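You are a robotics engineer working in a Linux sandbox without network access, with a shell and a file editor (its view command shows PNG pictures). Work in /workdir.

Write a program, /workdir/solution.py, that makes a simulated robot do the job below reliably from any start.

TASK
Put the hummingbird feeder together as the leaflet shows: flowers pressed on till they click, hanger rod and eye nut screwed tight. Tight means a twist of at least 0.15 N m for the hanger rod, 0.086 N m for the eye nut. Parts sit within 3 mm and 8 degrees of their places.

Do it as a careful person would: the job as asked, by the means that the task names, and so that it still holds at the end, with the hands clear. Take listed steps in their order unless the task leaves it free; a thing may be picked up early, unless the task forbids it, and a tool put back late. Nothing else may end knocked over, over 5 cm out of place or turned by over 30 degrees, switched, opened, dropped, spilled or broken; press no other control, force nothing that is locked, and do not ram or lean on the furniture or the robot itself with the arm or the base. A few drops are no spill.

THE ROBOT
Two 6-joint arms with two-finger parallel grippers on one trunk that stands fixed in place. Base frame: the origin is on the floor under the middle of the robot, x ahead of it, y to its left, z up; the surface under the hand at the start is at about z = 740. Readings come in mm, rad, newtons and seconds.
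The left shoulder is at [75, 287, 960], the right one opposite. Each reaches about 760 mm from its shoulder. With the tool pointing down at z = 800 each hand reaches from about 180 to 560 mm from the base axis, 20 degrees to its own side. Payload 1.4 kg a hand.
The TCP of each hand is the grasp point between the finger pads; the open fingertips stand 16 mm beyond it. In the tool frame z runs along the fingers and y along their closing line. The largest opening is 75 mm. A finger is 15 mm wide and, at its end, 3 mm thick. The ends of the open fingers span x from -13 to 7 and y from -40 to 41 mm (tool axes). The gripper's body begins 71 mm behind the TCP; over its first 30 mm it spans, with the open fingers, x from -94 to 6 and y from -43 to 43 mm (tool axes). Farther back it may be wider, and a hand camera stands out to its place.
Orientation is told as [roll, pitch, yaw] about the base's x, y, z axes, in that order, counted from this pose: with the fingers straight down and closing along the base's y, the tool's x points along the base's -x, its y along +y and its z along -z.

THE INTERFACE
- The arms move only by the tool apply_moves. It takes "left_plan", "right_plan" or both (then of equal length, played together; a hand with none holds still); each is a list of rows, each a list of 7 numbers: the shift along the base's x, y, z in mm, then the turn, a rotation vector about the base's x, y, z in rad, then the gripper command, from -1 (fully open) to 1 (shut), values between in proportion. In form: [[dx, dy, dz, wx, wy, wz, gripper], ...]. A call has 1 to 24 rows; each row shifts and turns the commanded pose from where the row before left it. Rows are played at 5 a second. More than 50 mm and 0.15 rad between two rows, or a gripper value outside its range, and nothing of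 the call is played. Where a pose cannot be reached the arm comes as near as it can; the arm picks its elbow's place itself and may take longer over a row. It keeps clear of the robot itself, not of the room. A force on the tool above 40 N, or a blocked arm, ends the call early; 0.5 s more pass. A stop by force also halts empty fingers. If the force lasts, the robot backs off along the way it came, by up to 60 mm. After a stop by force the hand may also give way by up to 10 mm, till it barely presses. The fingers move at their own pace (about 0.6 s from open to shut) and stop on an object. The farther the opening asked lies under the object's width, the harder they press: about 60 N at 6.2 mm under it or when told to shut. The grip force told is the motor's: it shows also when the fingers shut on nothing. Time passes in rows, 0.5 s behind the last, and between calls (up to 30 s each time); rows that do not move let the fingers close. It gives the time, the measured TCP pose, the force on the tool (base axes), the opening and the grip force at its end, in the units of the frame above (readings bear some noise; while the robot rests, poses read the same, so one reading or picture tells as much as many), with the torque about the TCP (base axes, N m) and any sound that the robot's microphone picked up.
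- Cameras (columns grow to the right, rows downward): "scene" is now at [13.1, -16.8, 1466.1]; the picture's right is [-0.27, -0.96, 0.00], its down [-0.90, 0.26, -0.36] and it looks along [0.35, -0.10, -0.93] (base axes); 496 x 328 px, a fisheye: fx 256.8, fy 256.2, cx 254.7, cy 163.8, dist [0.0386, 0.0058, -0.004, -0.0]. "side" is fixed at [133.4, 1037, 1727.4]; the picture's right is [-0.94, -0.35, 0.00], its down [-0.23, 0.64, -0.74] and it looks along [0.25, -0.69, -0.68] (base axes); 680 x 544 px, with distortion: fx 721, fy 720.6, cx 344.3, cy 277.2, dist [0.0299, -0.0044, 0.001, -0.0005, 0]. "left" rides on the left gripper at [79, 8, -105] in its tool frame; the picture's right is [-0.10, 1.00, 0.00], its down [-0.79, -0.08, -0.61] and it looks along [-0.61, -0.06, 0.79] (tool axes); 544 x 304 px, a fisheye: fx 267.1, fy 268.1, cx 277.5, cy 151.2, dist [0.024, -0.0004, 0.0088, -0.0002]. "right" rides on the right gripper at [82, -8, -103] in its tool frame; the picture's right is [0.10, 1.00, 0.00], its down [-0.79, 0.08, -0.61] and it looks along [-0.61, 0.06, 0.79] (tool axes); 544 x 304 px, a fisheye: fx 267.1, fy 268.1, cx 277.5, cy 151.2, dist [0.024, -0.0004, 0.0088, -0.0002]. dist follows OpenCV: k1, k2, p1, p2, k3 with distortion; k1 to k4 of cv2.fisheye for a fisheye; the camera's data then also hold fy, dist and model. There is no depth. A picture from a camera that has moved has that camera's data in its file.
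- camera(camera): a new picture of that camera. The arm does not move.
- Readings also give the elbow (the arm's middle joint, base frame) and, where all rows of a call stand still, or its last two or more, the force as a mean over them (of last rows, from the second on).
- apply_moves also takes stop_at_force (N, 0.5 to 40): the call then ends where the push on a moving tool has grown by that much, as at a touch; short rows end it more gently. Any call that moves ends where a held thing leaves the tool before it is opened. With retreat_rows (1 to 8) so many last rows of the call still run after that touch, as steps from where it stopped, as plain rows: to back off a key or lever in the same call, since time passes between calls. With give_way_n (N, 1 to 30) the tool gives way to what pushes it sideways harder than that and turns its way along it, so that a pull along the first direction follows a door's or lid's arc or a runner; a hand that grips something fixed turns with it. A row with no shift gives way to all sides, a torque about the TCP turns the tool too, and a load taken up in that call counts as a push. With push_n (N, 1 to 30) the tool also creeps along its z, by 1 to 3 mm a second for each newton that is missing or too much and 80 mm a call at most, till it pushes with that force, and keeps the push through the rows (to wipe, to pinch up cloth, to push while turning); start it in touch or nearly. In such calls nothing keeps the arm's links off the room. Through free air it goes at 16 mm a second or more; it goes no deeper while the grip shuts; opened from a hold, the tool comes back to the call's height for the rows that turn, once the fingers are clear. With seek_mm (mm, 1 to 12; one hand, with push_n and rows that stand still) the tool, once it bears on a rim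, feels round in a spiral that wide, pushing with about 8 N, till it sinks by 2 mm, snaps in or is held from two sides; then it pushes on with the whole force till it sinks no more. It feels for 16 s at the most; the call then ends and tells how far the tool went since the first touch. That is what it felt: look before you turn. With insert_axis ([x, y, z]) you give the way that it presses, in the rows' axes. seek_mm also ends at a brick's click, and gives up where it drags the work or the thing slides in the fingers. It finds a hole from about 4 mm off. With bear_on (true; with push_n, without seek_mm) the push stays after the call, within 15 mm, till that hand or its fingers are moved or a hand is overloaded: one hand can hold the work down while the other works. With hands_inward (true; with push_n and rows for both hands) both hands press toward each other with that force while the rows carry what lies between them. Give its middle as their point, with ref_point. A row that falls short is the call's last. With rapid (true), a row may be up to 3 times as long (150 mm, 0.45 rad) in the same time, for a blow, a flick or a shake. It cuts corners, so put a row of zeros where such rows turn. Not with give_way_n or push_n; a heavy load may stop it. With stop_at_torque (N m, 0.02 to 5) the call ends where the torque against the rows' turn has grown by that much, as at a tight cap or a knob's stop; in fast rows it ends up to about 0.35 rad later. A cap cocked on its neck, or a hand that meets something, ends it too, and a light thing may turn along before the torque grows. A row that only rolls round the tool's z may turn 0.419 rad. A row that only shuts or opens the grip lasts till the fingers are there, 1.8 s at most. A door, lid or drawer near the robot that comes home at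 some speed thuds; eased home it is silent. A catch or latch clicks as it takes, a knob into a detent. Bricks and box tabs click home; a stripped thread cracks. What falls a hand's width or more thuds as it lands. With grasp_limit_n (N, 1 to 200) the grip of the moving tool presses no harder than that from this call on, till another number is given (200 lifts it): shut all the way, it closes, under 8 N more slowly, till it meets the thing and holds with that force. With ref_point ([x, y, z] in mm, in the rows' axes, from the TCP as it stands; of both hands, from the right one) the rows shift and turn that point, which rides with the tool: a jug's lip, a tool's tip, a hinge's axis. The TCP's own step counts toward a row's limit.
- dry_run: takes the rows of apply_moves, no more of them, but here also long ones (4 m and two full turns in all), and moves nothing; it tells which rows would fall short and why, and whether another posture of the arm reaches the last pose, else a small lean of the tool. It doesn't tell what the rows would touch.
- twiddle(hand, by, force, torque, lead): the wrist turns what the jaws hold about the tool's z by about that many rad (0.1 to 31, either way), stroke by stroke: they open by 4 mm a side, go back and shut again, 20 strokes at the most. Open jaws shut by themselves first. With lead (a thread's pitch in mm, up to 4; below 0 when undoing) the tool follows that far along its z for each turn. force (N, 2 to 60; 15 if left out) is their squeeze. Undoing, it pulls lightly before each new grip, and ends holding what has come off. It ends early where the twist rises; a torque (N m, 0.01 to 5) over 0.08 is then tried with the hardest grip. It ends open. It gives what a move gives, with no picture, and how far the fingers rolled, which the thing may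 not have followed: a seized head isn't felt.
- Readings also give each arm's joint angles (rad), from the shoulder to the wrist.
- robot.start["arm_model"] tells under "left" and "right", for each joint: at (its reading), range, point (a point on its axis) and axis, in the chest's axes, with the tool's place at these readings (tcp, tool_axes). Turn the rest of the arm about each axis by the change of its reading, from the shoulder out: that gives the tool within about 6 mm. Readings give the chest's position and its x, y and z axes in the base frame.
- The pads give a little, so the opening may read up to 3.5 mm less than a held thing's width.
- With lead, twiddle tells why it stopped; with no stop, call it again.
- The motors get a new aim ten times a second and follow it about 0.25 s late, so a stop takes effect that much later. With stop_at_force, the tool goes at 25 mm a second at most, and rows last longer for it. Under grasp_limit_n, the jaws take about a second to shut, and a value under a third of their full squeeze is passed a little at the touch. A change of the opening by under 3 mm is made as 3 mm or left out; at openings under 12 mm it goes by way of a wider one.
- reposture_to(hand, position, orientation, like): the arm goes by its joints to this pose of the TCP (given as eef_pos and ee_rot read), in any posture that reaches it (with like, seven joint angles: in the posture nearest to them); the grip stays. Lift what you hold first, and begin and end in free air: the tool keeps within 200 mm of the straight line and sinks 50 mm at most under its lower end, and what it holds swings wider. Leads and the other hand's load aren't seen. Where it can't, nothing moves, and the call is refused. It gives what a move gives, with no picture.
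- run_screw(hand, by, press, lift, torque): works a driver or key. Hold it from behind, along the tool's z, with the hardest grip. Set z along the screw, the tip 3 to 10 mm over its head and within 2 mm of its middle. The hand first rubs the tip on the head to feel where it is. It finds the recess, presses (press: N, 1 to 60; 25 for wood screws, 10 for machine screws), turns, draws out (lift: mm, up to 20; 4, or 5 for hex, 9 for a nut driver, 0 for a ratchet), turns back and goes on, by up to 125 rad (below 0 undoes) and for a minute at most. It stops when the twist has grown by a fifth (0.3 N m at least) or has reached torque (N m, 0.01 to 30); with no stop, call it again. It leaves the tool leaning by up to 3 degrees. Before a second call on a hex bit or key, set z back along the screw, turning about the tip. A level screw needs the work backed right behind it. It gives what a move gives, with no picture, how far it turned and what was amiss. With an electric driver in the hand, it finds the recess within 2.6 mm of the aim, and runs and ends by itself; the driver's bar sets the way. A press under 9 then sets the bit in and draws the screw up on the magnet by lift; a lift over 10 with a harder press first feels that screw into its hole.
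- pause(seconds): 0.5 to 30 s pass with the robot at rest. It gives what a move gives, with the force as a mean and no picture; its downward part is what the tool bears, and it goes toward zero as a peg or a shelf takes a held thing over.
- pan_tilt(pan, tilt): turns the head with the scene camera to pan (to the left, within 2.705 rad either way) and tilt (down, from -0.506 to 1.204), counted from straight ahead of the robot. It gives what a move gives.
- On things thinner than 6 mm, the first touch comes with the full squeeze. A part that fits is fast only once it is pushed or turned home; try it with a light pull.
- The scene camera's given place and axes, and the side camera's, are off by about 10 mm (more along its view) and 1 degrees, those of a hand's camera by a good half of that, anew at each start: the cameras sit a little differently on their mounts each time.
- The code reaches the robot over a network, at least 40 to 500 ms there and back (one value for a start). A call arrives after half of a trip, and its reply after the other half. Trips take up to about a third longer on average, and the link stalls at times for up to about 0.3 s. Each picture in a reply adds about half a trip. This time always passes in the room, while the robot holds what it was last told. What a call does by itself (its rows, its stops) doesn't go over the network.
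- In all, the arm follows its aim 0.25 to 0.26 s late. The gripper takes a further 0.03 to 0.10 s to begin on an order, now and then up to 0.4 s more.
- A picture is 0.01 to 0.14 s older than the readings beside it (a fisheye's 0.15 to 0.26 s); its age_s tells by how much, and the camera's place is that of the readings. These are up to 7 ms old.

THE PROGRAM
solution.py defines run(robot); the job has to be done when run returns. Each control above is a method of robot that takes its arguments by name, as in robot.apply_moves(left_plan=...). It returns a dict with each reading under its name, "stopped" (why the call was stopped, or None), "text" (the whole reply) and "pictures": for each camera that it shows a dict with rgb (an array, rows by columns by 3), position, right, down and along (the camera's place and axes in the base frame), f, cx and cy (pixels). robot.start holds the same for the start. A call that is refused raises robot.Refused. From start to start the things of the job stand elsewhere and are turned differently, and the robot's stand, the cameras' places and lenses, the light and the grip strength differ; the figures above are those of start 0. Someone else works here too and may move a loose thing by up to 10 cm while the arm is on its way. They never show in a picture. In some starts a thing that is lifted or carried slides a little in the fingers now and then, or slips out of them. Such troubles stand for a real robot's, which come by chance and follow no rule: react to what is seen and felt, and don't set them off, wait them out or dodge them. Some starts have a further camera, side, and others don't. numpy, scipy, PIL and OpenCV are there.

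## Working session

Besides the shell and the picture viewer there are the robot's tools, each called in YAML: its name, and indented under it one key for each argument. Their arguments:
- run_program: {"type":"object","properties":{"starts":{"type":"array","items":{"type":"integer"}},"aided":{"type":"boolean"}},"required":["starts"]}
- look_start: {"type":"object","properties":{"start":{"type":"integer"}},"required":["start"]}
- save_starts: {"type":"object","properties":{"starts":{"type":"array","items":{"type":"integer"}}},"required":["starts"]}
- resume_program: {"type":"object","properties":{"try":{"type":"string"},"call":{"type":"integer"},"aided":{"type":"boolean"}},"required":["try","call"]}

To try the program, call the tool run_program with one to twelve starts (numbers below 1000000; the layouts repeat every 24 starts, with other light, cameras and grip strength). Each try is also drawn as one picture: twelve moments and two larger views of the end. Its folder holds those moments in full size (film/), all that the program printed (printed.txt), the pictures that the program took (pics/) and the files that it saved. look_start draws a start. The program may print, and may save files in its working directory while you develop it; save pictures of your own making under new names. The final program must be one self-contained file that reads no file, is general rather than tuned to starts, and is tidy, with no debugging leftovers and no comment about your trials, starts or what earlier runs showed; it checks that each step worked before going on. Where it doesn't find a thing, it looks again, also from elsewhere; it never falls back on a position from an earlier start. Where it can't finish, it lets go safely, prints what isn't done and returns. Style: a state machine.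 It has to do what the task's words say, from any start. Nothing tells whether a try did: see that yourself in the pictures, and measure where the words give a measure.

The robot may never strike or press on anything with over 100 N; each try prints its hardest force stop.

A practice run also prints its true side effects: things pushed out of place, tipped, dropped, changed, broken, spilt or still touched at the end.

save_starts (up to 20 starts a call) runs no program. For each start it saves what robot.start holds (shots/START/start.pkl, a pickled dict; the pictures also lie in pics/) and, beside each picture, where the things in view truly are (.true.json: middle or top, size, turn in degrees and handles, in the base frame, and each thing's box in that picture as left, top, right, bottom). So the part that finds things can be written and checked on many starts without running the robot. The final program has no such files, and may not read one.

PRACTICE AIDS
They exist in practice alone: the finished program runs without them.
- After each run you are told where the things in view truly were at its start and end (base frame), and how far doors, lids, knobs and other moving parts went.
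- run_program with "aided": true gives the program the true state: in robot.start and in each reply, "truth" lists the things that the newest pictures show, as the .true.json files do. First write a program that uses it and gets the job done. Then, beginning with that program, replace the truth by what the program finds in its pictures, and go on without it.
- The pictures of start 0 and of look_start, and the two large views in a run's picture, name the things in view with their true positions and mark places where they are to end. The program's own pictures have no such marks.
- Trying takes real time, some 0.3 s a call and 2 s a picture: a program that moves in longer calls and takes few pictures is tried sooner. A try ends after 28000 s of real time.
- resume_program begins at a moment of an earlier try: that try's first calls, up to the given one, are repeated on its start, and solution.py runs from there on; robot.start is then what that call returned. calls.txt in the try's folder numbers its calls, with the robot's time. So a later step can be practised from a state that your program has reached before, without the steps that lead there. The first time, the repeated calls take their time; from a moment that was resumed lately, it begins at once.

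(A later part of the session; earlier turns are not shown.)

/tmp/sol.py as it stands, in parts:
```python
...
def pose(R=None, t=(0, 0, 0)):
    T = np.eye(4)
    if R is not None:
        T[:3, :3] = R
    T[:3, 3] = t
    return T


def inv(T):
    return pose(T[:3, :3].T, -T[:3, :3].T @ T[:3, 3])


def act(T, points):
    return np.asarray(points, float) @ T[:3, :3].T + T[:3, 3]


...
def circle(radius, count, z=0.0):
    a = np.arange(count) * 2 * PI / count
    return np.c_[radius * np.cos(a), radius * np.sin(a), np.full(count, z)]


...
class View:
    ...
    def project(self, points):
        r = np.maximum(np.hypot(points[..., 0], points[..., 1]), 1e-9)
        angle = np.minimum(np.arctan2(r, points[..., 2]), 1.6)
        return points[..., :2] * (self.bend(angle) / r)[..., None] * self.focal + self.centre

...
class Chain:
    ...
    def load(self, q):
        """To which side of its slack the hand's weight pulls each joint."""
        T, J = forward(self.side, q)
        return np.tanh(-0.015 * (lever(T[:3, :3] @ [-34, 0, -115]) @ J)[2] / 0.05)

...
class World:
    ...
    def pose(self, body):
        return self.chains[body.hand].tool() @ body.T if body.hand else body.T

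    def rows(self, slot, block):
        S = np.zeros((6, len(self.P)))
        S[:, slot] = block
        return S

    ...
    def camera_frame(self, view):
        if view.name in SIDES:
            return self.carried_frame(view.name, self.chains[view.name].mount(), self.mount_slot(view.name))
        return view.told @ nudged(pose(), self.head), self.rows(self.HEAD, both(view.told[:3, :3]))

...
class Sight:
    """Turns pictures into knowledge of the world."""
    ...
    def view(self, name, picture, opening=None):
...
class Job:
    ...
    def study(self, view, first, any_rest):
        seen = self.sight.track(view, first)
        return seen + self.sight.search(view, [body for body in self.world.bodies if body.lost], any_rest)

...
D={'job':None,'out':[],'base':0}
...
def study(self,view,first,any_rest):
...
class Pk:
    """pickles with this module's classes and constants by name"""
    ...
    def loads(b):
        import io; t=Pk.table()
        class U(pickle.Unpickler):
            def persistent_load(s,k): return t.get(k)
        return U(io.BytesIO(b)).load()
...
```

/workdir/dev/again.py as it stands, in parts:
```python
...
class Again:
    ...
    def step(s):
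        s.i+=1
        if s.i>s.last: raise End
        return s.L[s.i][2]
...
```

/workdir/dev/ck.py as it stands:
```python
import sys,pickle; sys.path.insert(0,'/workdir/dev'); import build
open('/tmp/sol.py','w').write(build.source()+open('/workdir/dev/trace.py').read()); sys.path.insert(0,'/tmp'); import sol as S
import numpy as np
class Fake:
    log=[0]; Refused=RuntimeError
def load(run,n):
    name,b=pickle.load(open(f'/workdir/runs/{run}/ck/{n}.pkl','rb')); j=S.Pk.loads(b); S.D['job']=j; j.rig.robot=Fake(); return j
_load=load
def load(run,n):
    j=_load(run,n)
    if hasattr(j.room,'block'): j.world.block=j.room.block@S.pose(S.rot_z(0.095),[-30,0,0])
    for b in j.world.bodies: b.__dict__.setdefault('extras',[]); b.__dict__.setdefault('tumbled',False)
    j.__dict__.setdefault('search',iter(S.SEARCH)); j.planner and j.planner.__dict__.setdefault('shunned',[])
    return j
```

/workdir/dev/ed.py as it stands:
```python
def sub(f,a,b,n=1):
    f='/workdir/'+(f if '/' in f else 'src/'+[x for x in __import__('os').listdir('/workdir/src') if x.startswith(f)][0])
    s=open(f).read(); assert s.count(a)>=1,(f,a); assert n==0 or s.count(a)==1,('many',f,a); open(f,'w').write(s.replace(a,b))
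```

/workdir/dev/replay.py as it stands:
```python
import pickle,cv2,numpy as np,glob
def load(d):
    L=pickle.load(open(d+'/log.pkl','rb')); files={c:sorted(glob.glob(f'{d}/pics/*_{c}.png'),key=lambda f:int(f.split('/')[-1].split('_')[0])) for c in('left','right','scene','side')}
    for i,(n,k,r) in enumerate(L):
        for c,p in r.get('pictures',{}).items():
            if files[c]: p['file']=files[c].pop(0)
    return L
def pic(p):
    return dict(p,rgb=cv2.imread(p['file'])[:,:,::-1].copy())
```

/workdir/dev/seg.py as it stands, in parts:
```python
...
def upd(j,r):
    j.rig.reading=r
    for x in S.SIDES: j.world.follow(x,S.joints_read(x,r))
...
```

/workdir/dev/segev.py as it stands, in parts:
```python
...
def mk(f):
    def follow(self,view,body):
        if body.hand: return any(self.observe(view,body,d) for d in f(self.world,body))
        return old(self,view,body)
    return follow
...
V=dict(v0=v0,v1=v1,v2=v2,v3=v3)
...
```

View /tmp/m.png

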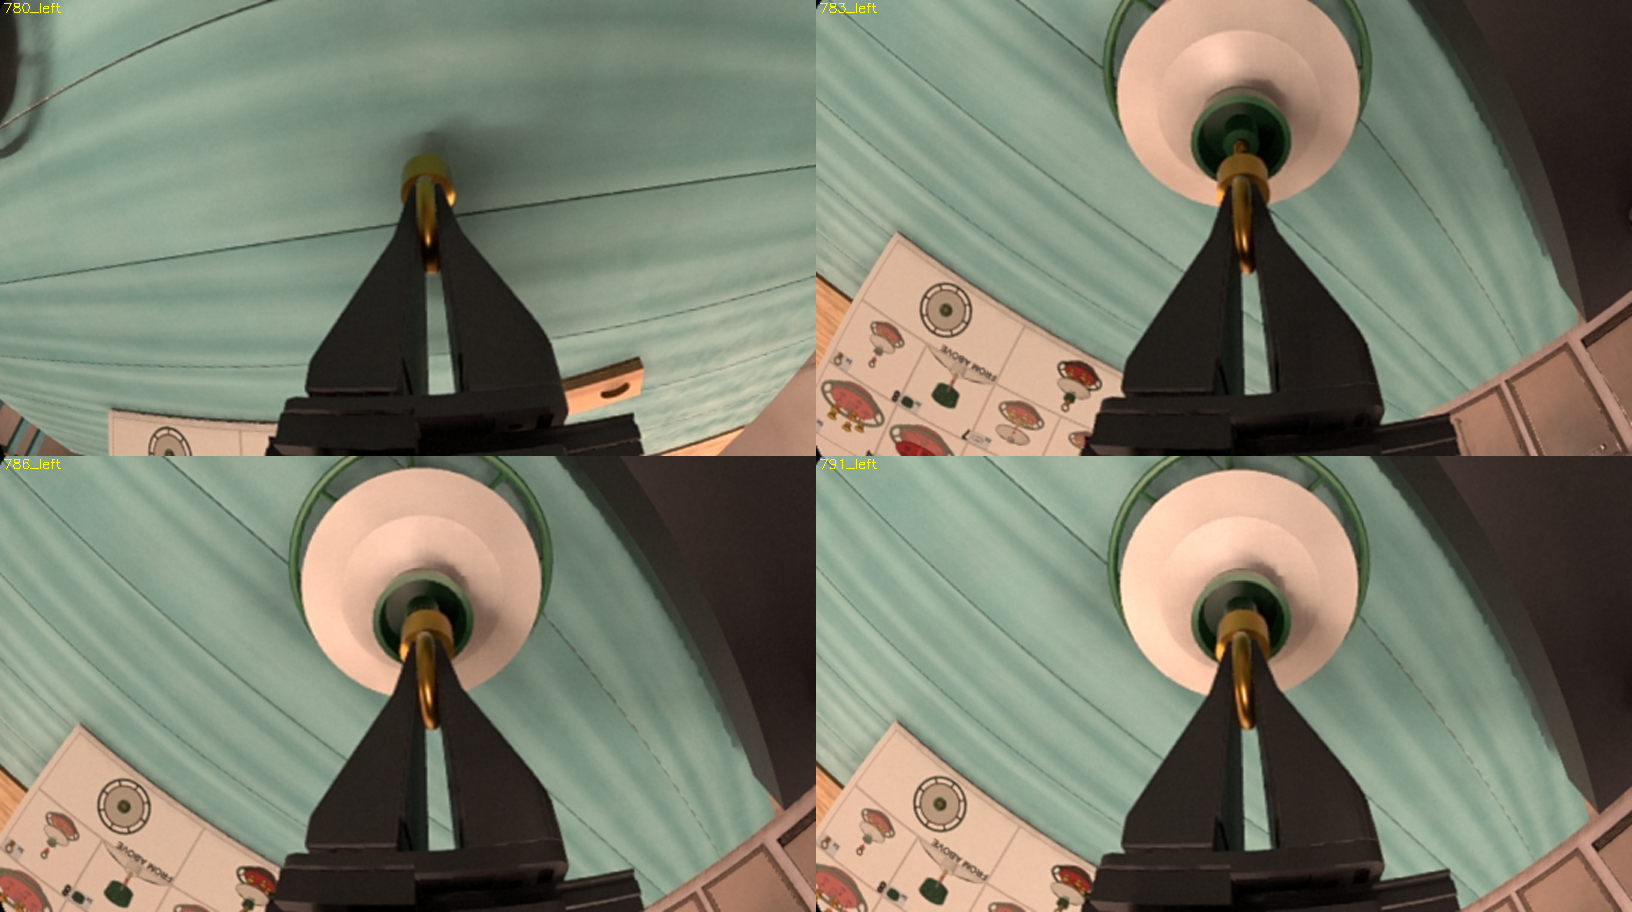

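```bash
cd /workdir; sed -n 1,300p src/p2_vision.py
```

```text
# ---------------------------------------------------------------- pictures

TABLE, RED, GREEN, YELLOW, BRASS, WHITE, WOOD, BLACK, THIN_BRASS = range(9)
# Mean and spread of log(R / G), log(G / B) and log(G), each relative to the table's colour.
COLOURS = np.float32([
    [[0.0, 0.0, -0.05], [0.12, 0.07, 0.35]], [[1.5, 0.0, -1.1], [0.4, 0.17, 0.5]],
    [[-0.1, 0.33, -0.65], [0.2, 0.11, 0.45]], [[0.62, 1.15, 0.0], [0.15, 0.35, 0.4]],
    [[0.68, 1.0, -0.5], [0.22, 0.35, 0.55]], [[0.45, 0.0, 0.2], [0.11, 0.08, 0.3]],
    [[0.75, 0.35, -0.25], [0.12, 0.1, 0.35]], [[0.38, 0.0, -1.15], [0.16, 0.12, 0.4]],
    [[0.26, 0.33, -0.25], [0.12, 0.14, 0.4]]])


def sample(image, uv):
    """Bilinear values of an image at an array of pixel positions."""
    flat = np.float32(uv).reshape(-1, 2)
    padded = np.pad(flat, ((0, 1000 - len(flat) % 1000), (0, 0))).reshape(-1, 1000, 2)
    values = cv2.remap(image, padded, None, cv2.INTER_LINEAR, borderMode=cv2.BORDER_REPLICATE)
    return values.reshape(-1, *image.shape[2:])[:len(flat)].reshape(uv.shape[:-1] + image.shape[2:])


class View:
    """A fisheye picture with the likelihood of each colour at each pixel."""

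    def __init__(self, picture, table_colour):
        self.focal = np.array([picture["f"], picture.get("fy", picture["f"])])
        self.centre = np.array([picture["cx"], picture["cy"]])
        self.dist = np.array(picture["dist"])[:4]
        self.rgb = np.float32(picture["rgb"])
        self.size = np.array(self.rgb.shape[1::-1])
        smooth = cv2.GaussianBlur(self.rgb, (0, 0), 0.6)
        logs = np.log(smooth + 8)
        some = logs[::4, ::4].reshape(-1, 3)
        teal = some[(some[:, 1] - some[:, 0] > 0.18) & (abs(some[:, 1] - some[:, 2]) < 0.16)
                    & (some[:, 1] > 4.4) & (some[:, 1] < 5.4)]
        self.table_colour = np.median(teal, 0) if len(teal) > 0.12 * len(some) else table_colour
        logs -= self.table_colour
        tint = np.stack([logs[..., 0] - logs[..., 1], logs[..., 1] - logs[..., 2], logs[..., 1]], -1)
        odds = np.stack([-0.5 * (((tint - mean) / spread) ** 2).sum(-1) - np.log(spread.prod())
                         for mean, spread in COLOURS])
        odds = np.exp(0.6 * (odds - odds.max(0)))
        self.colour = np.float32(odds / odds.sum(0))
        self.colour[BRASS] += self.colour[YELLOW] + self.colour[THIN_BRASS] * np.clip(tint[..., 1] / 0.6, 0, 1)
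        self.colour[YELLOW] = self.colour[BRASS]
        self.brightness = tint[..., 2]
        self.glare = np.float32((smooth[..., 1] > 232) & (smooth[..., 2] > 170))
        self.blind = np.zeros(self.rgb.shape[:2], np.float32)
        self.allow_for_sun(smooth, tint)

    def allow_for_sun(self, rgb, tint):
        """Sunlight bleaches the table and the flowers nearly to white, but the petals stay a little short of blue."""
        red, green, blue = np.moveaxis(rgb / np.maximum(np.percentile(rgb[::2, ::2], 99.9, axis=(0, 1)), 238), -1, 0)
        sunny, yellow = self.brightness > 0.38, np.minimum(red, green)
        petals = sunny * (yellow > 0.93) * np.clip((yellow - blue - 0.008) / 0.022, 0, 1)
        table = np.float32(sunny * (1 - petals) * (tint[..., 0] < 0.27) * (abs(tint[..., 1]) < 0.15) * (red < 0.96))
        self.colour[YELLOW] = np.maximum(self.colour[YELLOW], petals * (cv2.blur(table, (121, 121)) > 0.06))
        self.colour[TABLE] = np.maximum(self.colour[TABLE], table)
        self.colour[WHITE] *= 1 - table

    def bend(self, angle):
        u = angle * angle
        return angle * (1 + u * (self.dist[0] + u * (self.dist[1] + u * (self.dist[2] + u * self.dist[3]))))

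    def project(self, points):
        r = np.maximum(np.hypot(points[..., 0], points[..., 1]), 1e-9)
        angle = np.minimum(np.arctan2(r, points[..., 2]), 1.6)
        return points[..., :2] * (self.bend(angle) / r)[..., None] * self.focal + self.centre

    def rays(self, uv):
        m = (uv - self.centre) / self.focal
        r = np.maximum(np.linalg.norm(m, axis=-1), 1e-9)
        angles = np.linspace(0, 1.5, 600)
        angle = np.interp(r, self.bend(angles), angles)
        return np.concatenate([m * (np.sin(angle) / r)[..., None], np.cos(angle)[..., None]], -1)

    def shows(self, uv):
        return ((uv > 3) & (uv < self.size - 4)).all(-1) & (sample(self.blind, uv) < 0.1)

    def slopes(self, points, normals):
        """Pixels that each point moves along its normal for a mm of each camera coordinate."""
        uv = self.project(points)
        return np.stack([((self.project(points + 0.01 * e) - uv) * normals).sum(-1) * 100 for e in np.eye(3)], -1)


# ---------------------------------------------------------------- shapes

class Lathe:
    """A solid of revolution from its (radius, height) profile, with the outside to the right of the profile.

    One of colour -1 hides what is behind it but has no edges that can be relied on.
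    """

    def __init__(self, profile, colour, T=None, flush=-1):
        self.profile, self.colour, self.flush = np.array(profile, float), colour, flush
        self.T = pose() if T is None else T
        self.run = np.diff(self.profile, axis=0)
        self.length = np.linalg.norm(self.run, axis=1)
        self.normal = np.c_[self.run[:, 1], -self.run[:, 0]] / self.length[:, None]
        self.level = (self.normal * self.profile[:-1]).sum(1)
        self.face = np.cumsum(np.r_[0, (self.normal[1:] * self.normal[:-1]).sum(1) < 0.83])
        self.middle = UP * (self.profile[:, 1].min() + self.profile[:, 1].max()) / 2
        self.radius = np.hypot(self.profile[:, 0], self.profile[:, 1] - self.middle[2]).max() + 0.1

    def cast(self, eye, rays):
        """The distance along each ray to the solid, and the face that is hit."""
        depth, face = np.full(len(rays), np.inf), np.zeros(len(rays), int)
        to_middle = self.middle - eye
        near = to_middle @ to_middle - (rays @ to_middle) ** 2 < self.radius ** 2
        if not near.any():
            return depth, face
        d = rays[near]
        a, b, c, dz = (d[:, :2] ** 2).sum(1)[:, None], (d[:, :2] @ eye[:2])[:, None], eye[:2] @ eye[:2], d[:, 2:]
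        nr, nz = self.normal.T
        k = self.level - nz * eye[2]
        A, B, C = nr ** 2 * a - (nz * dz) ** 2, nr ** 2 * b + k * nz * dz, nr ** 2 * c - k * k
        root = np.sqrt(np.maximum(B * B - A * C, 0))
        A = np.where(abs(A) < 1e-12, 1e-12, A)
        best = np.inf
        for t in ((-B - root) / A, (-B + root) / A):
            r = np.sqrt(np.maximum(a * t * t + 2 * b * t + c, 0)) - self.profile[:-1, 0]
            z = eye[2] + dz * t - self.profile[:-1, 1]
            along = r * self.run[:, 0] + z * self.run[:, 1]
            hit = (t > 0) & (abs(r * nr + z * nz) < 1e-3) & (along >= 0) & (along <= self.length ** 2)
            best = np.minimum(best, np.where(hit, t, np.inf))
        depth[near], face[near] = best.min(1), self.face[best.argmin(1)]
        return depth, face

    def edges(self, eye, spacing):
        """Points on the rims and flanks that show as edges from the eye, with tangents and outward normals."""
        distance, bearing = math.hypot(eye[0], eye[1]), azimuth(eye)
        rows = [np.zeros((0, 6))]
        closed = np.allclose(self.profile[0], self.profile[-1])
        for i, (nr, nz) in enumerate(self.normal):
            if (i or closed) and self.profile[i, 0] > 0.3:
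                a = np.linspace(0, 2 * PI, max(8, int(2 * PI * self.profile[i, 0] / spacing)), endpoint=False)
                first, second = (self.normal[j, 0] * distance * np.cos(a - bearing) + self.normal[j, 1] * eye[2]
                                 > self.level[j] for j in (i - 1, i))
                a = a[(first ^ second) | (first & second & (self.normal[i - 1] @ self.normal[i] < 0.83))]
                rows.append(np.c_[np.full((len(a), 5), [i, 0, 0, *unit(self.normal[i - 1] + self.normal[i])]), a])
            rise, count = self.level[i] - nz * eye[2], int(self.length[i] / spacing + 0.5)
            if count and abs(rise) < abs(nr * distance):
                for sign in (-1, 1):
                    a = bearing + sign * math.acos(rise / (nr * distance))
                    rows += [[[i, (k + 0.5) / count, 1, nr, nz, a]] for k in range(count)]
        rows = np.vstack(rows)
        i, cos, sin = rows[:, 0].astype(int), np.cos(rows[:, 5]), np.sin(rows[:, 5])
        points, flanks, normals = (np.c_[v[:, 0] * cos, v[:, 0] * sin, v[:, 1]] for v in (
            self.profile[i] + self.run[i] * rows[:, 1:2], unit(self.run[i]), rows[:, 3:5]))
        return points, np.where(rows[:, 2:3] > 0, flanks, np.c_[-sin, cos, 0 * cos]), normals


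class Box:
    """A solid between two corners, which only hides what is behind it."""

    colour = flush = -1

    def __init__(self, low, high):
        self.corners = np.array([low, high], float)

    def cast(self, eye, rays):
        crossings = (self.corners[:, None] - eye) / np.where(rays == 0, 1e-12, rays)
        near, far = crossings.min(0).max(1), crossings.max(0).min(1)
        return np.where((0 < near) & (near < far), near, np.inf), np.zeros(len(rays), int)

    def distance(self, points):
        outside = np.maximum(self.corners[0] - points, points - self.corners[1])
        return np.linalg.norm(np.maximum(outside, 0), axis=-1) + np.minimum(outside.max(-1), 0)


def cast(solids, rays):
    """Depth, colour and face of the nearest of the (solid, pose in the camera) pairs along each ray."""
    depth, colour, face = np.full(len(rays), np.inf), np.full(len(rays), -1), np.full(len(rays), -1)
    for k, (solid, T) in enumerate(solids):
        d, f = solid.cast(inv(T)[:3, 3], rays @ T[:3, :3])
        nearer = d < depth
        depth[nearer], colour[nearer] = d[nearer], solid.colour
        face[nearer] = np.where(f[nearer] == solid.flush, 9999, f[nearer] + 20 * k)
    return depth, colour, face


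def placed(shape, T):
    return [(lathe, T @ lathe.T) for lathe in shape]


class Outline:
    """Points on the visible edges of a thing, in its own frame, with the colours due on either side."""

    def __init__(self, points, normals, inner, outer, trust):
        self.points, self.normals, self.inner, self.outer, self.trust = points, normals, inner, outer, trust
        golden = np.isin(inner, (YELLOW, BRASS)) & np.isin(outer, (YELLOW, BRASS))
        self.border = (inner != outer) & ~golden

    def only(self, keep):
        return Outline(self.points[keep], self.normals[keep], self.inner[keep], self.outer[keep], self.trust[keep])

    def colour_at(self, images, uv):
        """The likelihood of each point's own colour at its row of pixel positions."""
        values = np.zeros(uv.shape[:-1], np.float32)
        for colour in np.unique(self.inner):
            values[self.inner == colour] = sample(images[colour], uv[self.inner == colour])
        return values


def outline(view, shape, T, others, spacing):
    """The outline of a shape at pose T in the camera, among other solids that may hide it."""
    own = placed(shape, T)
    rows = []
    for lathe, M in own:
        if lathe.colour >= 0:
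            points, tangents, normals = lathe.edges(inv(M)[:3, 3], spacing)
            rows.append(np.c_[act(M, points), tangents @ M[:3, :3].T, normals @ M[:3, :3].T])
    rows = np.vstack(rows)
    rows = rows[view.shows(view.project(rows[:, :3]))]
    lifted = rows[:, :3] + 0.05 * rows[:, 6:]
    rows = rows[cast(own + others, unit(lifted))[0] > np.linalg.norm(lifted, axis=1) - 0.3]
    uv = view.project(rows[:, :3])
    n = unit(view.project(rows[:, :3] + 0.1 * rows[:, 3:6]) - uv)[:, ::-1] * [-1, 1]
    probes = view.rays(np.vstack([uv + k * n for k in (-2.2, -0.25, 0.25, 2.2)]))
    depth, colour, face = (v.reshape(4, -1) for v in cast(own + others, probes))
    clean = (face[0] == face[1]) & (face[2] == face[3])
    thin = (colour[1] != colour[2]) & (colour[0] == colour[3])
    keep = np.where(colour[1] == colour[2], clean & (face[1] != face[2]),
                    thin | (colour[0] == colour[1]) & (colour[3] == colour[2]))
    flip = depth[1] > depth[2]
    n[flip] *= -1
    inner, outer = np.where(flip, colour[2], colour[1]), np.where(flip, colour[1], colour[2])
    trust = np.where(thin, 0.1, np.where(clean, 1, 0.3))
    return Outline(act(inv(T), rows[:, :3]), n, inner, outer, trust).only(keep & (inner >= 0))


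# ---------------------------------------------------------------- fitting outlines to a picture

def find_edges(view, line, uv, reach):
    """How far along its normal the picture's edge lies from each outline point, and how clear it is (0 to 1)."""
    s = np.arange(-int(2 * reach) - 6, int(2 * reach) + 7) * 0.5
    probes = uv[:, None] + line.normals[:, None] * s[:, None]
    along = 0.8 * (line.normals[:, ::-1] * [1, -1])[:, None]
    rgb = sum(sample(view.rgb, probes + k * along) for k in (-1, 0, 1)) / 3
    slope, contrast = np.zeros((2, *probes.shape[:2]))
    slope[:, 2:-2] = np.linalg.norm(rgb[:, 4:] - rgb[:, :-4] + rgb[:, 3:-1] - rgb[:, 1:-3], axis=2) / 3
    shaded_green = 0.5 * sample(view.colour[BLACK], probes) * (line.inner == GREEN)[:, None]
    own = line.colour_at(view.colour, probes) + shaded_green
    inside = np.maximum(own[:, :-6], own[:, 2:-4])
    contrast[:, 3:-3] = np.where(line.border[:, None], inside - own[:, 6:], np.minimum(own[:, :-6], own[:, 6:]))
    peak = (slope >= np.roll(slope, 1, 1)) & (slope > np.roll(slope, -1, 1)) & (abs(s) <= reach) & (slope > 2.5)
    clear = peak * np.clip(contrast, 0, 1) * slope / (slope + 8)
    i, j = np.arange(len(uv)), np.clip((clear / (1 + (s / reach) ** 2)).argmax(1), 1, len(s) - 2)
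    before, top, after = slope[i, j - 1], slope[i, j], slope[i, j + 1]
    offset = s[j] + 0.25 * np.clip((before - after) / np.minimum(before - 2 * top + after, -1e-6), -1, 1)
    return offset, np.where(clear[i, j] > 0.12, clear[i, j], 0)


def edge_jacobian(view, line, T):
    """Pixels that each outline point moves along its normal for a step of the thing."""
    points = act(T, line.points)
    slopes = view.slopes(points, line.normals)
    return np.c_[slopes, np.cross(points - T[:3, 3], slopes)]


def align(view, line, T, covariance):
    """Slides an outline through the two ways in which its picture is least certain.

    Returns the best step, the colour contrast there, and the doubt in pixels that is left.
    """
    line = line.only(line.border)
    line = line.only(slice(None, None, len(line.points) // 120 + 1))
    values, vectors = np.linalg.eigh(covariance)
    root = vectors * np.sqrt(np.maximum(values, 0))
    _, pixels, ways = np.linalg.svd(edge_jacobian(view, line, T) @ root / math.sqrt(len(line.points) / 2),
                                    full_matrices=False)
    stride = max(1.2, pixels[0] / 8)
    axes = [np.arange(-n, n + 1) * stride / max(p, 1e-6) for p in pixels[:2] for n in [int(3.2 * p / stride)]]
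    grid = np.stack(np.meshgrid(*axes), -1).reshape(-1, 2)
    steps = grid @ ways[:2] @ root.T
    points = act(T, line.points)[:, None]
    uv = view.project(points + steps[:, :3] + np.cross(steps[:, 3:], points - T[:3, 3]))
    images = {c: cv2.GaussianBlur(view.colour[c], (0, 0), 0.5 * stride) for c in np.unique(line.inner)}
    n = line.normals[:, None] * max(stride, 1.5)
    inside = np.maximum(line.colour_at(images, uv - n), line.colour_at(images, uv - n / 2))
    contrast = ((inside - line.colour_at(images, uv + 1.3 * n)) * view.shows(uv)).mean(0)
    best = np.argmax(contrast - 0.008 * (grid ** 2).sum(1))
    return steps[best], contrast[best], max(stride, pixels[2])


def overlap(view, shape, T, others, kind):
    """How well a shape covers the patch of its colour in the picture (0 to 1), and how bright that patch is."""
    middle = act(T, kind.middle)
    half = 1.25 * view.focal[0] * kind.span / norm(middle) + 2
    uv = view.project(middle) + np.stack(np.meshgrid(*[np.linspace(-half, half, 56)] * 2), -1)
    rays = view.rays(uv).reshape(-1, 3)
    depth, colour, _ = (v.reshape(56, 56) for v in cast(placed(shape, T), rays))
    free = view.shows(uv) & (cast(others, rays)[0].reshape(56, 56) >= depth)
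    due = cv2.GaussianBlur(np.float32(colour == kind.colour), (0, 0), 0.3 + 20 / half) * free
    free = free * cv2.dilate(np.float32(due > 0.1), np.ones((15, 15), np.uint8)) * (1 - 0.8 * sample(view.glare, uv))
    seen = sample(view.colour[kind.colour], uv)
    shared = np.minimum(due, seen) * free
    return (shared.sum() / max((np.maximum(due, seen) * free).sum(), 1e-6),
            (shared * sample(view.brightness, uv)).sum() / max(shared.sum(), 1e-6))
```

```bash
cd /workdir; cat > /tmp/cm.py <<'E'
import sys; sys.path.insert(0,'/workdir/dev')
from segev import *
S.Sight.follow=mk(V['v3'])
f=glob.glob(f'/tmp/seg/{sys.argv[1]}*')[0]
b,E,nfit=pickle.load(open(f,'rb')); j=S.Pk.loads(b); S.D['job']=j; j.rig.robot=Fake(); body,step=j.body,j.step; rows=[]
for k,n,r in E:
    if n!='camera': upd(j,r); continue
    (c,p),=r['pictures'].items(); v=j.sight.view(c,replay.pic(p),j.arms[c].opening); S.study(j,v,(body,) if k<=nfit else (body,*step.guides),False)
    fit=[x for b,x in S.FITS if b is body][0]; T=S.inv(j.world.camera_frame(v)[0])@j.world.pose(body)
    uv=v.project(S.act(T,fit.line.points)); x0,y0=(uv.mean(0)-[45,50]).astype(int); Z=4
    print(k,np.exp(v.table_colour), v.rgb[y0+30,x0+5], v.rgb[y0+30,x0+45])
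    ims=[v.rgb[...,::-1]]+[np.dstack([v.colour[c]*255]*3) for c in (body.kind.colour,S.WOOD,S.WHITE)]
    ims=[cv2.resize(np.uint8(np.clip(i[y0:y0+90,x0:x0+90],0,255)),None,fx=Z,fy=Z) for i in ims]
    for q,m,bo in zip(uv,fit.matched,fit.line.border):
        for i in ims[:2]: cv2.circle(i,tuple(((q-[x0,y0]+.5)*Z).astype(int)),2 if bo else 1,(0,255,0) if m>.5 else (0,0,255),-1)
    rows.append(np.hstack(ims))
cv2.imwrite('/tmp/m.png',np.vstack(rows[:3]))
E
python /tmp/cm.py nut-038_start297-706
```

```text
719 [103. 148. 147.] [117. 136. 119.] [70. 78. 66.]
722 [103. 148. 147.] [195. 157. 133.] [68. 46. 15.]
725 [103. 148. 147.] [213. 170. 145.] [16. 25. 12.]
728 [103. 148. 147.] [228. 183. 157.] [17. 27. 13.]
730 [103. 148. 147.] [228. 183. 157.] [15. 27. 13.]
```

View /tmp/m.png

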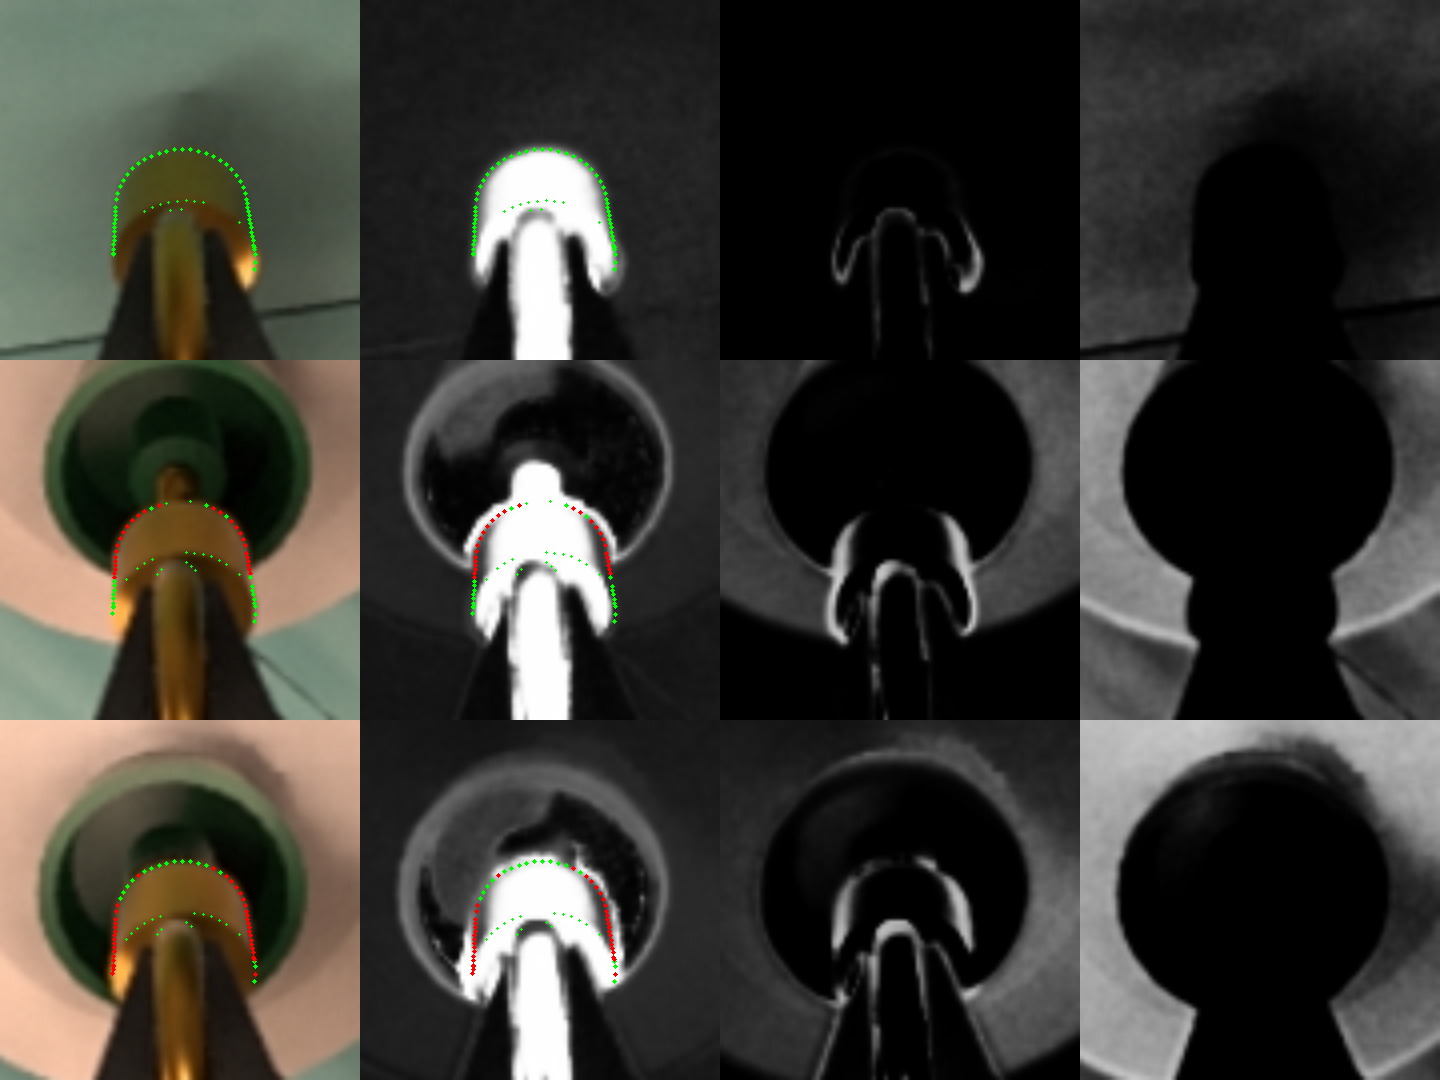

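```bash
cd /workdir; cat > /tmp/wb.py <<'E'
import cv2,glob,numpy as np,re
def est(f):
    rgb=np.float32(cv2.imread(f)[...,::-1]); some=np.log(cv2.GaussianBlur(rgb,(0,0),.6)+8)[::4,::4].reshape(-1,3)
    a,b,g=some[:,1]-some[:,0],some[:,1]-some[:,2],some[:,1]
    t=(a>.18)&(abs(b)<.16)&(g>4.4)&(g<5.4); w=(a-.0*b>.05)&(abs(b)<.3)&(g>4.2)&(g<5.5)
    return t.mean(),w.mean(),np.median(a[t]) if t.any() else 0,np.median(b[t]) if t.any() else 0,*(np.median(x[w]) if w.any() else 0 for x in(a,b,g))
R=[];N=[]
for d in sorted(glob.glob('shots/*')):
    for c in('left','right','scene'):
        for f in glob.glob(f'{d}/pics/*{c}.png'): R.append(est(f)); N.append(d[6:]+c[0])
R=np.array(R); np.set_printoptions(precision=2,suppress=True,linewidth=150)
print(len(R)); print(np.percentile(R,[0,1,5,25,50,75,95,99,100],axis=0))
for i in np.argsort(R[:,0]/np.maximum(R[:,1],.01))[:16]: print(N[i],R[i])
im=np.full((600,800,3),255,np.uint8)
for r,n in zip(R,N): cv2.circle(im,(int(r[4]*1200),int(300-r[5]*1200)),3,(0,0,255) if n[-1]=='s' else (255,0,0),-1)
cv2.rectangle(im,(216,108),(799,492),0); cv2.imwrite('/tmp/m.png',im)
E
python /tmp/wb.py; ls /tmp/sev | wc -l
```

```text
372
[[ 0.03  0.11  0.23 -0.16  0.12 -0.16  4.61]
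 [ 0.15  0.18  0.25 -0.06  0.24 -0.05  4.71]
 [ 0.19  0.22  0.26 -0.03  0.26 -0.03  4.81]
 [ 0.25  0.28  0.3   0.    0.29  0.    4.94]
 [ 0.48  0.52  0.32  0.02  0.31  0.02  5.03]
 [ 0.57  0.61  0.33  0.04  0.33  0.04  5.12]
 [ 0.61  0.65  0.37  0.08  0.36  0.08  5.28]
 [ 0.64  0.69  0.41  0.11  0.39  0.11  5.4 ]
 [ 0.67  0.81  0.46  0.12  0.43  0.12  5.41]]
158s [0.03 0.11 0.28 0.05 0.26 0.04 5.37]
111r [ 0.2   0.72  0.43 -0.16  0.43 -0.16  4.91]
106s [ 0.27  0.81  0.46 -0.1   0.14 -0.1   5.08]
198s [ 0.23  0.68  0.45 -0.07  0.12 -0.05  4.91]
189l [0.17 0.47 0.32 0.01 0.31 0.   5.4 ]
22s [0.07 0.18 0.3  0.01 0.29 0.01 5.41]
153r [ 0.2   0.52  0.39 -0.02  0.38 -0.02  5.4 ]
123l [0.2  0.47 0.3  0.02 0.29 0.02 5.4 ]
144l [ 0.22  0.51  0.31 -0.    0.29  0.    5.4 ]
5s [ 0.15  0.33  0.34 -0.    0.32 -0.    5.35]
123r [ 0.27  0.58  0.32 -0.01  0.31 -0.01  5.39]
19s [ 0.15  0.29  0.37 -0.04  0.3  -0.05  5.11]
132s [ 0.26  0.42  0.39 -0.01  0.37 -0.01  4.92]
105r [0.35 0.56 0.33 0.05 0.32 0.05 5.33]
113r [0.32 0.5  0.29 0.02 0.28 0.02 5.36]
101s [0.26 0.38 0.36 0.01 0.34 0.   5.08]
52
```

View /tmp/m.png

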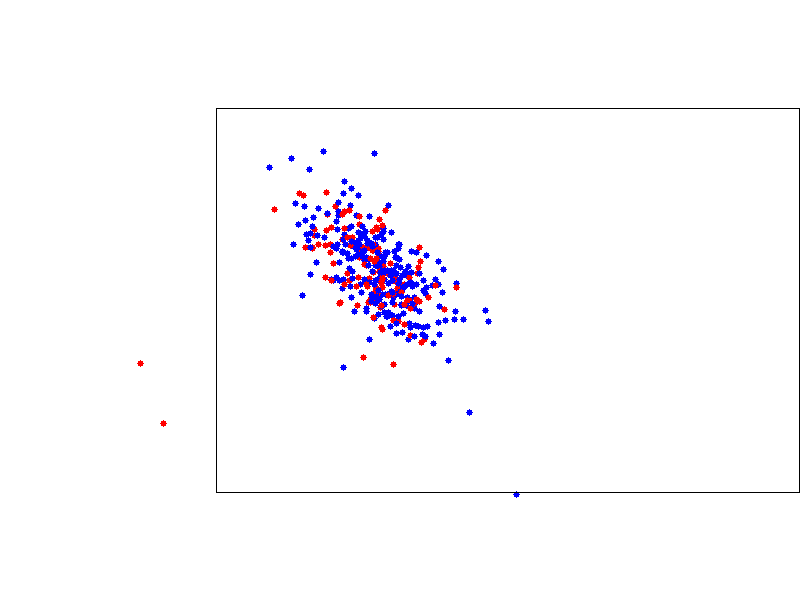

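```bash
cd /workdir; pkill -f segev.py; sleep 1; pkill -f segev.py; cat dev/ed.py; python - <<'E'
import sys; sys.path.insert(0,'dev')
from ed import sub
sub('p2','''        teal = some[(some[:, 1] - some[:, 0] > 0.18) & (abs(some[:, 1] - some[:, 2]) < 0.16)
                    & (some[:, 1] > 4.4) & (some[:, 1] < 5.4)]
''','''        red, green, blue = some.T
        teal = some[(2 * green - red - blue > 0.19) & (green > red) & (green - blue < 0.3) & (abs(green - 4.9) < 0.5)]
''')
E
cat > /tmp/wb2.py <<'E'
import cv2,glob,numpy as np,re
def est(f):
    rgb=np.float32(cv2.imread(f)[...,::-1]); some=np.log(cv2.GaussianBlur(rgb,(0,0),.6)+8)[::4,::4].reshape(-1,3)
    a,b,g=some[:,1]-some[:,0],some[:,1]-some[:,2],some[:,1]
    t=(a>.18)&(abs(b)<.16)&(g>4.4)&(g<5.4); w=(a+b>.19)&(a>0)&(b<.3)&(abs(g-4.9)<.5)
    return [t.mean(),w.mean()]+[np.median(x[m]) if m.any() else 0 for m in(t,w) for x in(a,b,g)]
F=glob.glob('shots/*/pics/*[te].png'); F=[f for f in F if 'side' not in f]+[f for d in glob.glob('runs/03[348]_*') for c in('left','right','scene') for f in sorted(glob.glob(f'{d}/pics/*_{c}.png'))[1:2]]
R=np.array([est(f) for f in F]); np.set_printoptions(precision=3,suppress=True,linewidth=150)
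d=R[:,5:]-R[:,2:5]; print(np.percentile(np.c_[d,R[:,1]-R[:,0],R[:,5]+R[:,6]],[0,1,5,50,95,99,100],axis=0))
for i in np.argsort(-abs(d[:,:2]).max(1))[:8]: print(F[i],R[i])
for i in np.argsort(R[:,1])[:6]: print(F[i],R[i])
E
python /tmp/wb2.py; pgrep -af seg.py | cut -c1-50
```

```text
def sub(f,a,b,n=1):
    f='/workdir/'+(f if '/' in f else 'src/'+[x for x in __import__('os').listdir('/workdir/src') if x.startswith(f)][0])
    s=open(f).read(); assert s.count(a)>=1,(f,a); assert n==0 or s.count(a)==1,('many',f,a); open(f,'w').write(s.replace(a,b))
[[-0.064 -0.007 -0.051 -0.029  0.233]
 [-0.001  0.    -0.009 -0.002  0.279]
 [-0.001  0.    -0.004  0.     0.3  ]
 [-0.     0.    -0.001  0.007  0.341]
 [ 0.001  0.     0.     0.017  0.384]
 [ 0.001  0.001  0.001  0.022  0.399]
 [ 0.007  0.002  0.07   0.56   0.475]]
runs/038_start297/pics/028_left.png [0.002 0.562 0.185 0.12  5.014 0.121 0.122 5.084]
shots/111/pics/000_right.png [ 0.198  0.604  0.429 -0.156  4.947  0.436 -0.164  4.914]
shots/158/pics/000_scene.png [0.025 0.031 0.282 0.047 5.3   0.276 0.048 5.271]
shots/189/pics/000_left.png [0.174 0.19  0.321 0.006 5.222 0.324 0.008 5.193]
shots/106/pics/000_scene.png [ 0.267  0.253  0.459 -0.096  5.099  0.461 -0.096  5.102]
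runs/034_start280/pics/010_right.png [0.034 0.039 0.316 0.005 5.174 0.316 0.007 5.123]
shots/168/pics/000_right.png [ 0.62   0.591  0.287 -0.056  5.177  0.289 -0.056  5.176]
shots/190/pics/000_scene.png [0.178 0.194 0.232 0.075 5.193 0.23  0.076 5.189]
shots/158/pics/000_scene.png [0.025 0.031 0.282 0.047 5.3   0.276 0.048 5.271]
runs/034_start280/pics/010_right.png [0.034 0.039 0.316 0.005 5.174 0.316 0.007 5.123]
shots/22/pics/000_scene.png [0.072 0.077 0.299 0.012 5.311 0.299 0.014 5.303]
shots/100/pics/000_scene.png [ 0.129  0.13   0.324 -0.025  5.063  0.324 -0.025  5.061]
shots/5/pics/000_scene.png [ 0.149  0.148  0.339 -0.003  5.33   0.339 -0.003  5.331]
shots/19/pics/000_scene.png [ 0.155  0.152  0.373 -0.04   5.151  0.373 -0.039  5.152]
```

```bash
cd /workdir; for v in v0 v3; do python dev/segev.py $v nut-038_start297-706; done; rm -f /tmp/sev/*; ls /tmp/seg | wc -l; time ( python dev/segev.py v0 cove guar moat nut ring rod flow-033 flow-038 & sleep 2; python dev/segev.py v3 cove guar moat nut ring rod flow-033 flow-038; wait )
```

```text
719    0   look left 0.0s nut:0.80/55/0.8 +1  inhand [-1.4 -0.2 35.3] [  22.5   13.  -999.7] 
722    0   look left 0.1s guar:0.99/56/1.4 rod:0.55/15/0.6 nut:0.61/48/0.6 moat:0.75/101/0.7 +4  inhand [-1.3 -0.2 35.4] [  15.9    9.9 -999.8] rel 1.37 1.06 h 117.07 tilt 3 3
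725    0   look left 0.1s guar:0.99/66/0.6 nut:0.80/54/0.9 moat:0.63/97/0.5 +3  inhand [-1.3 -0.1 35.3] [  18.2    6.2 -999.8] rel -3.34 -2.02 h 112.20 tilt 114 108
728    0   look left 0.1s guar:0.99/66/0.3 nut:0.77/55/0.7 moat:0.57/97/0.7 +3  inhand [-1.2 -0.1 35.2] [  19.4    5.9 -999.8] rel -2.87 -3.25 h 107.19 tilt 126 101
730    0   look left 0.1s guar:0.99/66/0.6 nut:0.64/56/0.6 moat:0.57/100/0.1 +3  inhand [-1.1 -0.1 35. ] [  20.     4.9 -999.8] rel -3.32 -3.25 h 114.57 tilt 113 113
/tmp/seg/nut-038_start297-706.pkl [ -0.5   6.8   5.7 115.4 -72.2   0. ]
719    0   look left 0.0s nut:0.83/54/1.4 +1  inhand [-1.2 -0.1 35. ] [  21.9    9.3 -999.7] 
722    0   look left 0.1s guar:0.99/56/1.4 rod:0.52/15/0.6 nut:0.63/51/0.9 moat:0.75/101/0.8 +4  inhand [-1.1 -0.1 35. ] [  16.     7.6 -999.8] rel 1.24 0.95 h 117.44 tilt 5 2
725    0   look left 0.1s guar:0.99/66/0.6 nut:0.80/55/0.7 moat:0.62/98/0.5 +3  inhand [-1.1 -0.1 35. ] [  18.1    3.8 -999.8] rel -3.43 -2.10 h 112.59 tilt 116 107
728    0   look left 0.1s guar:0.99/67/0.3 nut:0.80/56/0.4 moat:0.56/97/0.7 +3  inhand [-1.  -0.1 34.8] [  19.5    4.  -999.8] rel -2.96 -3.36 h 107.61 tilt 128 99
730    0   look left 0.1s guar:0.99/66/0.6 nut:0.62/56/0.3 moat:0.56/98/0.1 +3  inhand [-1.  -0.1 34.7] [  19.8    2.9 -999.8] rel -3.40 -3.33 h 114.92 tilt 114 112
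/tmp/seg/nut-038_start297-706.pkl [ -0.7   6.8   6.1 115.7 -74.    0. ]
611
real	5m52.675s
user	10m33.807s
sys	0m18.329s
```

```bash
cd /workdir; cat > dev/segsum.py <<'E'
import sys,glob,os,numpy as np
np.set_printoptions(precision=2,suppress=True,linewidth=170)
V=sys.argv[1:]; BAD=('rod-038_start295-329','nut-038_start297-706')
for p in('ring','cove','flow','rod','guar','moat','nut'):
    N=[os.path.basename(f)[len(V[0])+1:] for f in sorted(glob.glob(f'/tmp/sev/{V[0]}-{p}*'))]
    N=[n for n in N if all(os.path.exists(f'/tmp/sev/{v}-{n}') for v in V) and n[:-4] not in BAD]
    if not N: continue
    R=np.array([[np.load(f'/tmp/sev/{v}-{n}') for n in N] for v in V])
    for v,r in zip(V,R):
        xy=np.hypot(r[:,0],r[:,1]); z=r[:,2]-np.median(r[:,2]); t=np.hypot(r[:,3],r[:,4])
        print(f'{p:5s}{v:4s} n={len(N)} xy',np.percentile(xy,[50,90,100]),'z med %.2f'%np.median(r[:,2]),np.percentile(abs(z),[50,90,100]),'tilt',np.percentile(t,[50,90,100]).round(),'miss',r[:,5].sum())
    d=np.abs(R[-1,:,:3]-R[0,:,:3]).max(1)
    for i in np.argsort(-d)[:3]:
        if d[i]>1.5: print('     ',N[i],R[0,i].round(1),R[-1,i].round(1))
    for i in np.nonzero(R[-1,:,5])[0]: print('      miss',N[i],R[:,i,5])
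E
python dev/segsum.py v0 v3;  ( python dev/segev.py v1 cove guar moat nut ring rod flow-033 flow-038 & sleep 2; python dev/segev.py v2 cove guar moat nut ring rod flow-033 flow-038; wait ); python dev/segsum.py v1 v2 | grep -v '^     '
```

```text
ring v0   n=58 xy [3.03 4.37 6.25] z med -0.47 [0.33 1.45 2.36] tilt [ 5. 10. 13.] miss 0.0
ring v3   n=58 xy [3.01 4.37 6.23] z med -0.48 [0.34 1.45 2.35] tilt [ 5. 10. 13.] miss 0.0
cove v0   n=58 xy [1.99 3.42 5.72] z med -0.52 [0.25 0.68 1.11] tilt [ 5.  9. 18.] miss 0.0
cove v3   n=58 xy [1.99 3.44 5.71] z med -0.53 [0.25 0.7  1.11] tilt [ 5. 11. 42.] miss 0.0
flow v0   n=110 xy [1.73 2.87 6.43] z med -3.24 [0.49 1.37 2.47] tilt [ 6. 12. 66.] miss 0.0
flow v3   n=110 xy [1.8  2.86 6.61] z med -3.19 [0.5  1.16 2.22] tilt [10. 35. 65.] miss 0.0
      flow-038_start299-213.npy [-0.4 -2.5 -1.2 -1.5  1.6  0. ] [ 0.4 -1.1 -3.2 -6.1 -4.7  0. ]
      flow-038_start304-206.npy [-0.5  0.6 -2.7 -1.5  0.5  0. ] [ 0.   1.6 -4.4 -3.8 -4.1  0. ]
rod  v0   n=53 xy [1.56 2.7  3.83] z med -2.36 [0.57 2.22 3.34] tilt [ 9. 15. 53.] miss 0.0
rod  v3   n=53 xy [1.4  2.77 3.48] z med -2.33 [0.42 0.95 2.53] tilt [10. 18. 65.] miss 0.0
      rod-032_start73-392.npy [-1.1  0.7 -1.2 10.  -8.2  0. ] [ 0.6  1.  -4.9 11.8 -9.4  0. ]
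      rod-033_start240-348.npy [ 0.2  1.1 -5.7 11.4 -6.7  0. ] [-0.7  0.9 -3.   7.8 -5.2  0. ]
      rod-037_start10-475.npy [ -2.    1.7  -4.6  15.8 -10.9   0. ] [-3.2  1.3 -2.  31.7 -6.2  0. ]
guar v0   n=53 xy [0.64 1.03 1.42] z med -0.94 [0.23 0.55 0.72] tilt [ 5.  8. 11.] miss 0.0
guar v3   n=53 xy [0.66 1.03 1.42] z med -0.94 [0.23 0.57 0.72] tilt [ 5.  8. 11.] miss 0.0
moat v0   n=52 xy [ 0.91  1.16 12.59] z med -0.90 [0.2  0.69 1.07] tilt [ 4.  7. 10.] miss 1.0
moat v3   n=52 xy [ 0.93  1.25 12.57] z med -0.87 [0.18 0.89 1.91] tilt [ 4. 10. 80.] miss 0.0
nut  v0   n=51 xy [1.24 1.71 2.52] z med -1.37 [0.36 0.97 1.85] tilt [ 9. 11. 50.] miss 0.0
nut  v3   n=51 xy [1.19 1.94 2.25] z med -1.38 [0.44 1.71 6.39] tilt [11. 31. 89.] miss 1.0
      nut-037_start4-674.npy [ 1.2  0.1 -0.4 34.8  3.3  0. ] [ -1.6  -0.2   5.  -87.9 -12.4   1. ]
      nut-034_start283-616.npy [-1.3 -0.3 -1.6  7.6  3.   0. ] [ -2.    1.1  -3.9  14.3 -16.4   0. ]
      nut-038_start298-610.npy [ -0.7   1.2  -1.7   5.2 -10.2   0. ] [ -1.8   0.8   0.3   0.2 -17.7   0. ]
      miss nut-037_start4-674.npy [0. 1.]
ring v1   n=58 xy [3.02 4.37 6.23] z med -0.47 [0.33 1.45 2.35] tilt [ 5. 10. 13.] miss 0.0
ring v2   n=58 xy [3.02 4.37 6.24] z med -0.48 [0.33 1.45 2.35] tilt [ 5. 10. 13.] miss 0.0
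cove v1   n=58 xy [1.99 3.44 5.71] z med -0.53 [0.25 0.68 1.12] tilt [ 5.  9. 18.] miss 0.0
cove v2   n=58 xy [1.99 3.44 5.71] z med -0.53 [0.25 0.68 1.12] tilt [ 5.  9. 18.] miss 0.0
flow v1   n=110 xy [1.76 2.86 6.57] z med -3.19 [0.49 1.25 2.17] tilt [ 7. 31. 82.] miss 0.0
flow v2   n=110 xy [1.82 2.89 8.26] z med -3.22 [0.5  1.38 2.68] tilt [ 7. 23. 77.] miss 0.0
rod  v1   n=53 xy [1.47 2.69 3.34] z med -2.71 [0.5  1.11 1.73] tilt [10. 19. 46.] miss 0.0
rod  v2   n=53 xy [1.4  2.64 3.97] z med -2.44 [0.4  0.93 1.85] tilt [11. 19. 52.] miss 0.0
guar v1   n=53 xy [0.64 1.03 1.42] z med -0.94 [0.25 0.55 0.72] tilt [ 5.  8. 11.] miss 0.0
guar v2   n=53 xy [0.67 1.04 1.42] z med -0.93 [0.25 0.55 0.72] tilt [ 5.  8. 11.] miss 0.0
moat v1   n=52 xy [ 0.89  1.21 12.57] z med -0.87 [0.18 0.77 1.07] tilt [ 4.  9. 54.] miss 0.0
moat v2   n=52 xy [ 0.94  1.22 12.57] z med -0.89 [0.19 0.8  1.08] tilt [ 4.  7. 54.] miss 0.0
nut  v1   n=51 xy [1.28 1.81 2.27] z med -1.48 [0.35 1.14 2.41] tilt [ 10.  16. 104.] miss 0.0
nut  v2   n=51 xy [1.32 1.8  2.92] z med -1.64 [0.41 1.07 5.85] tilt [  9.  17. 120.] miss 1.0
```

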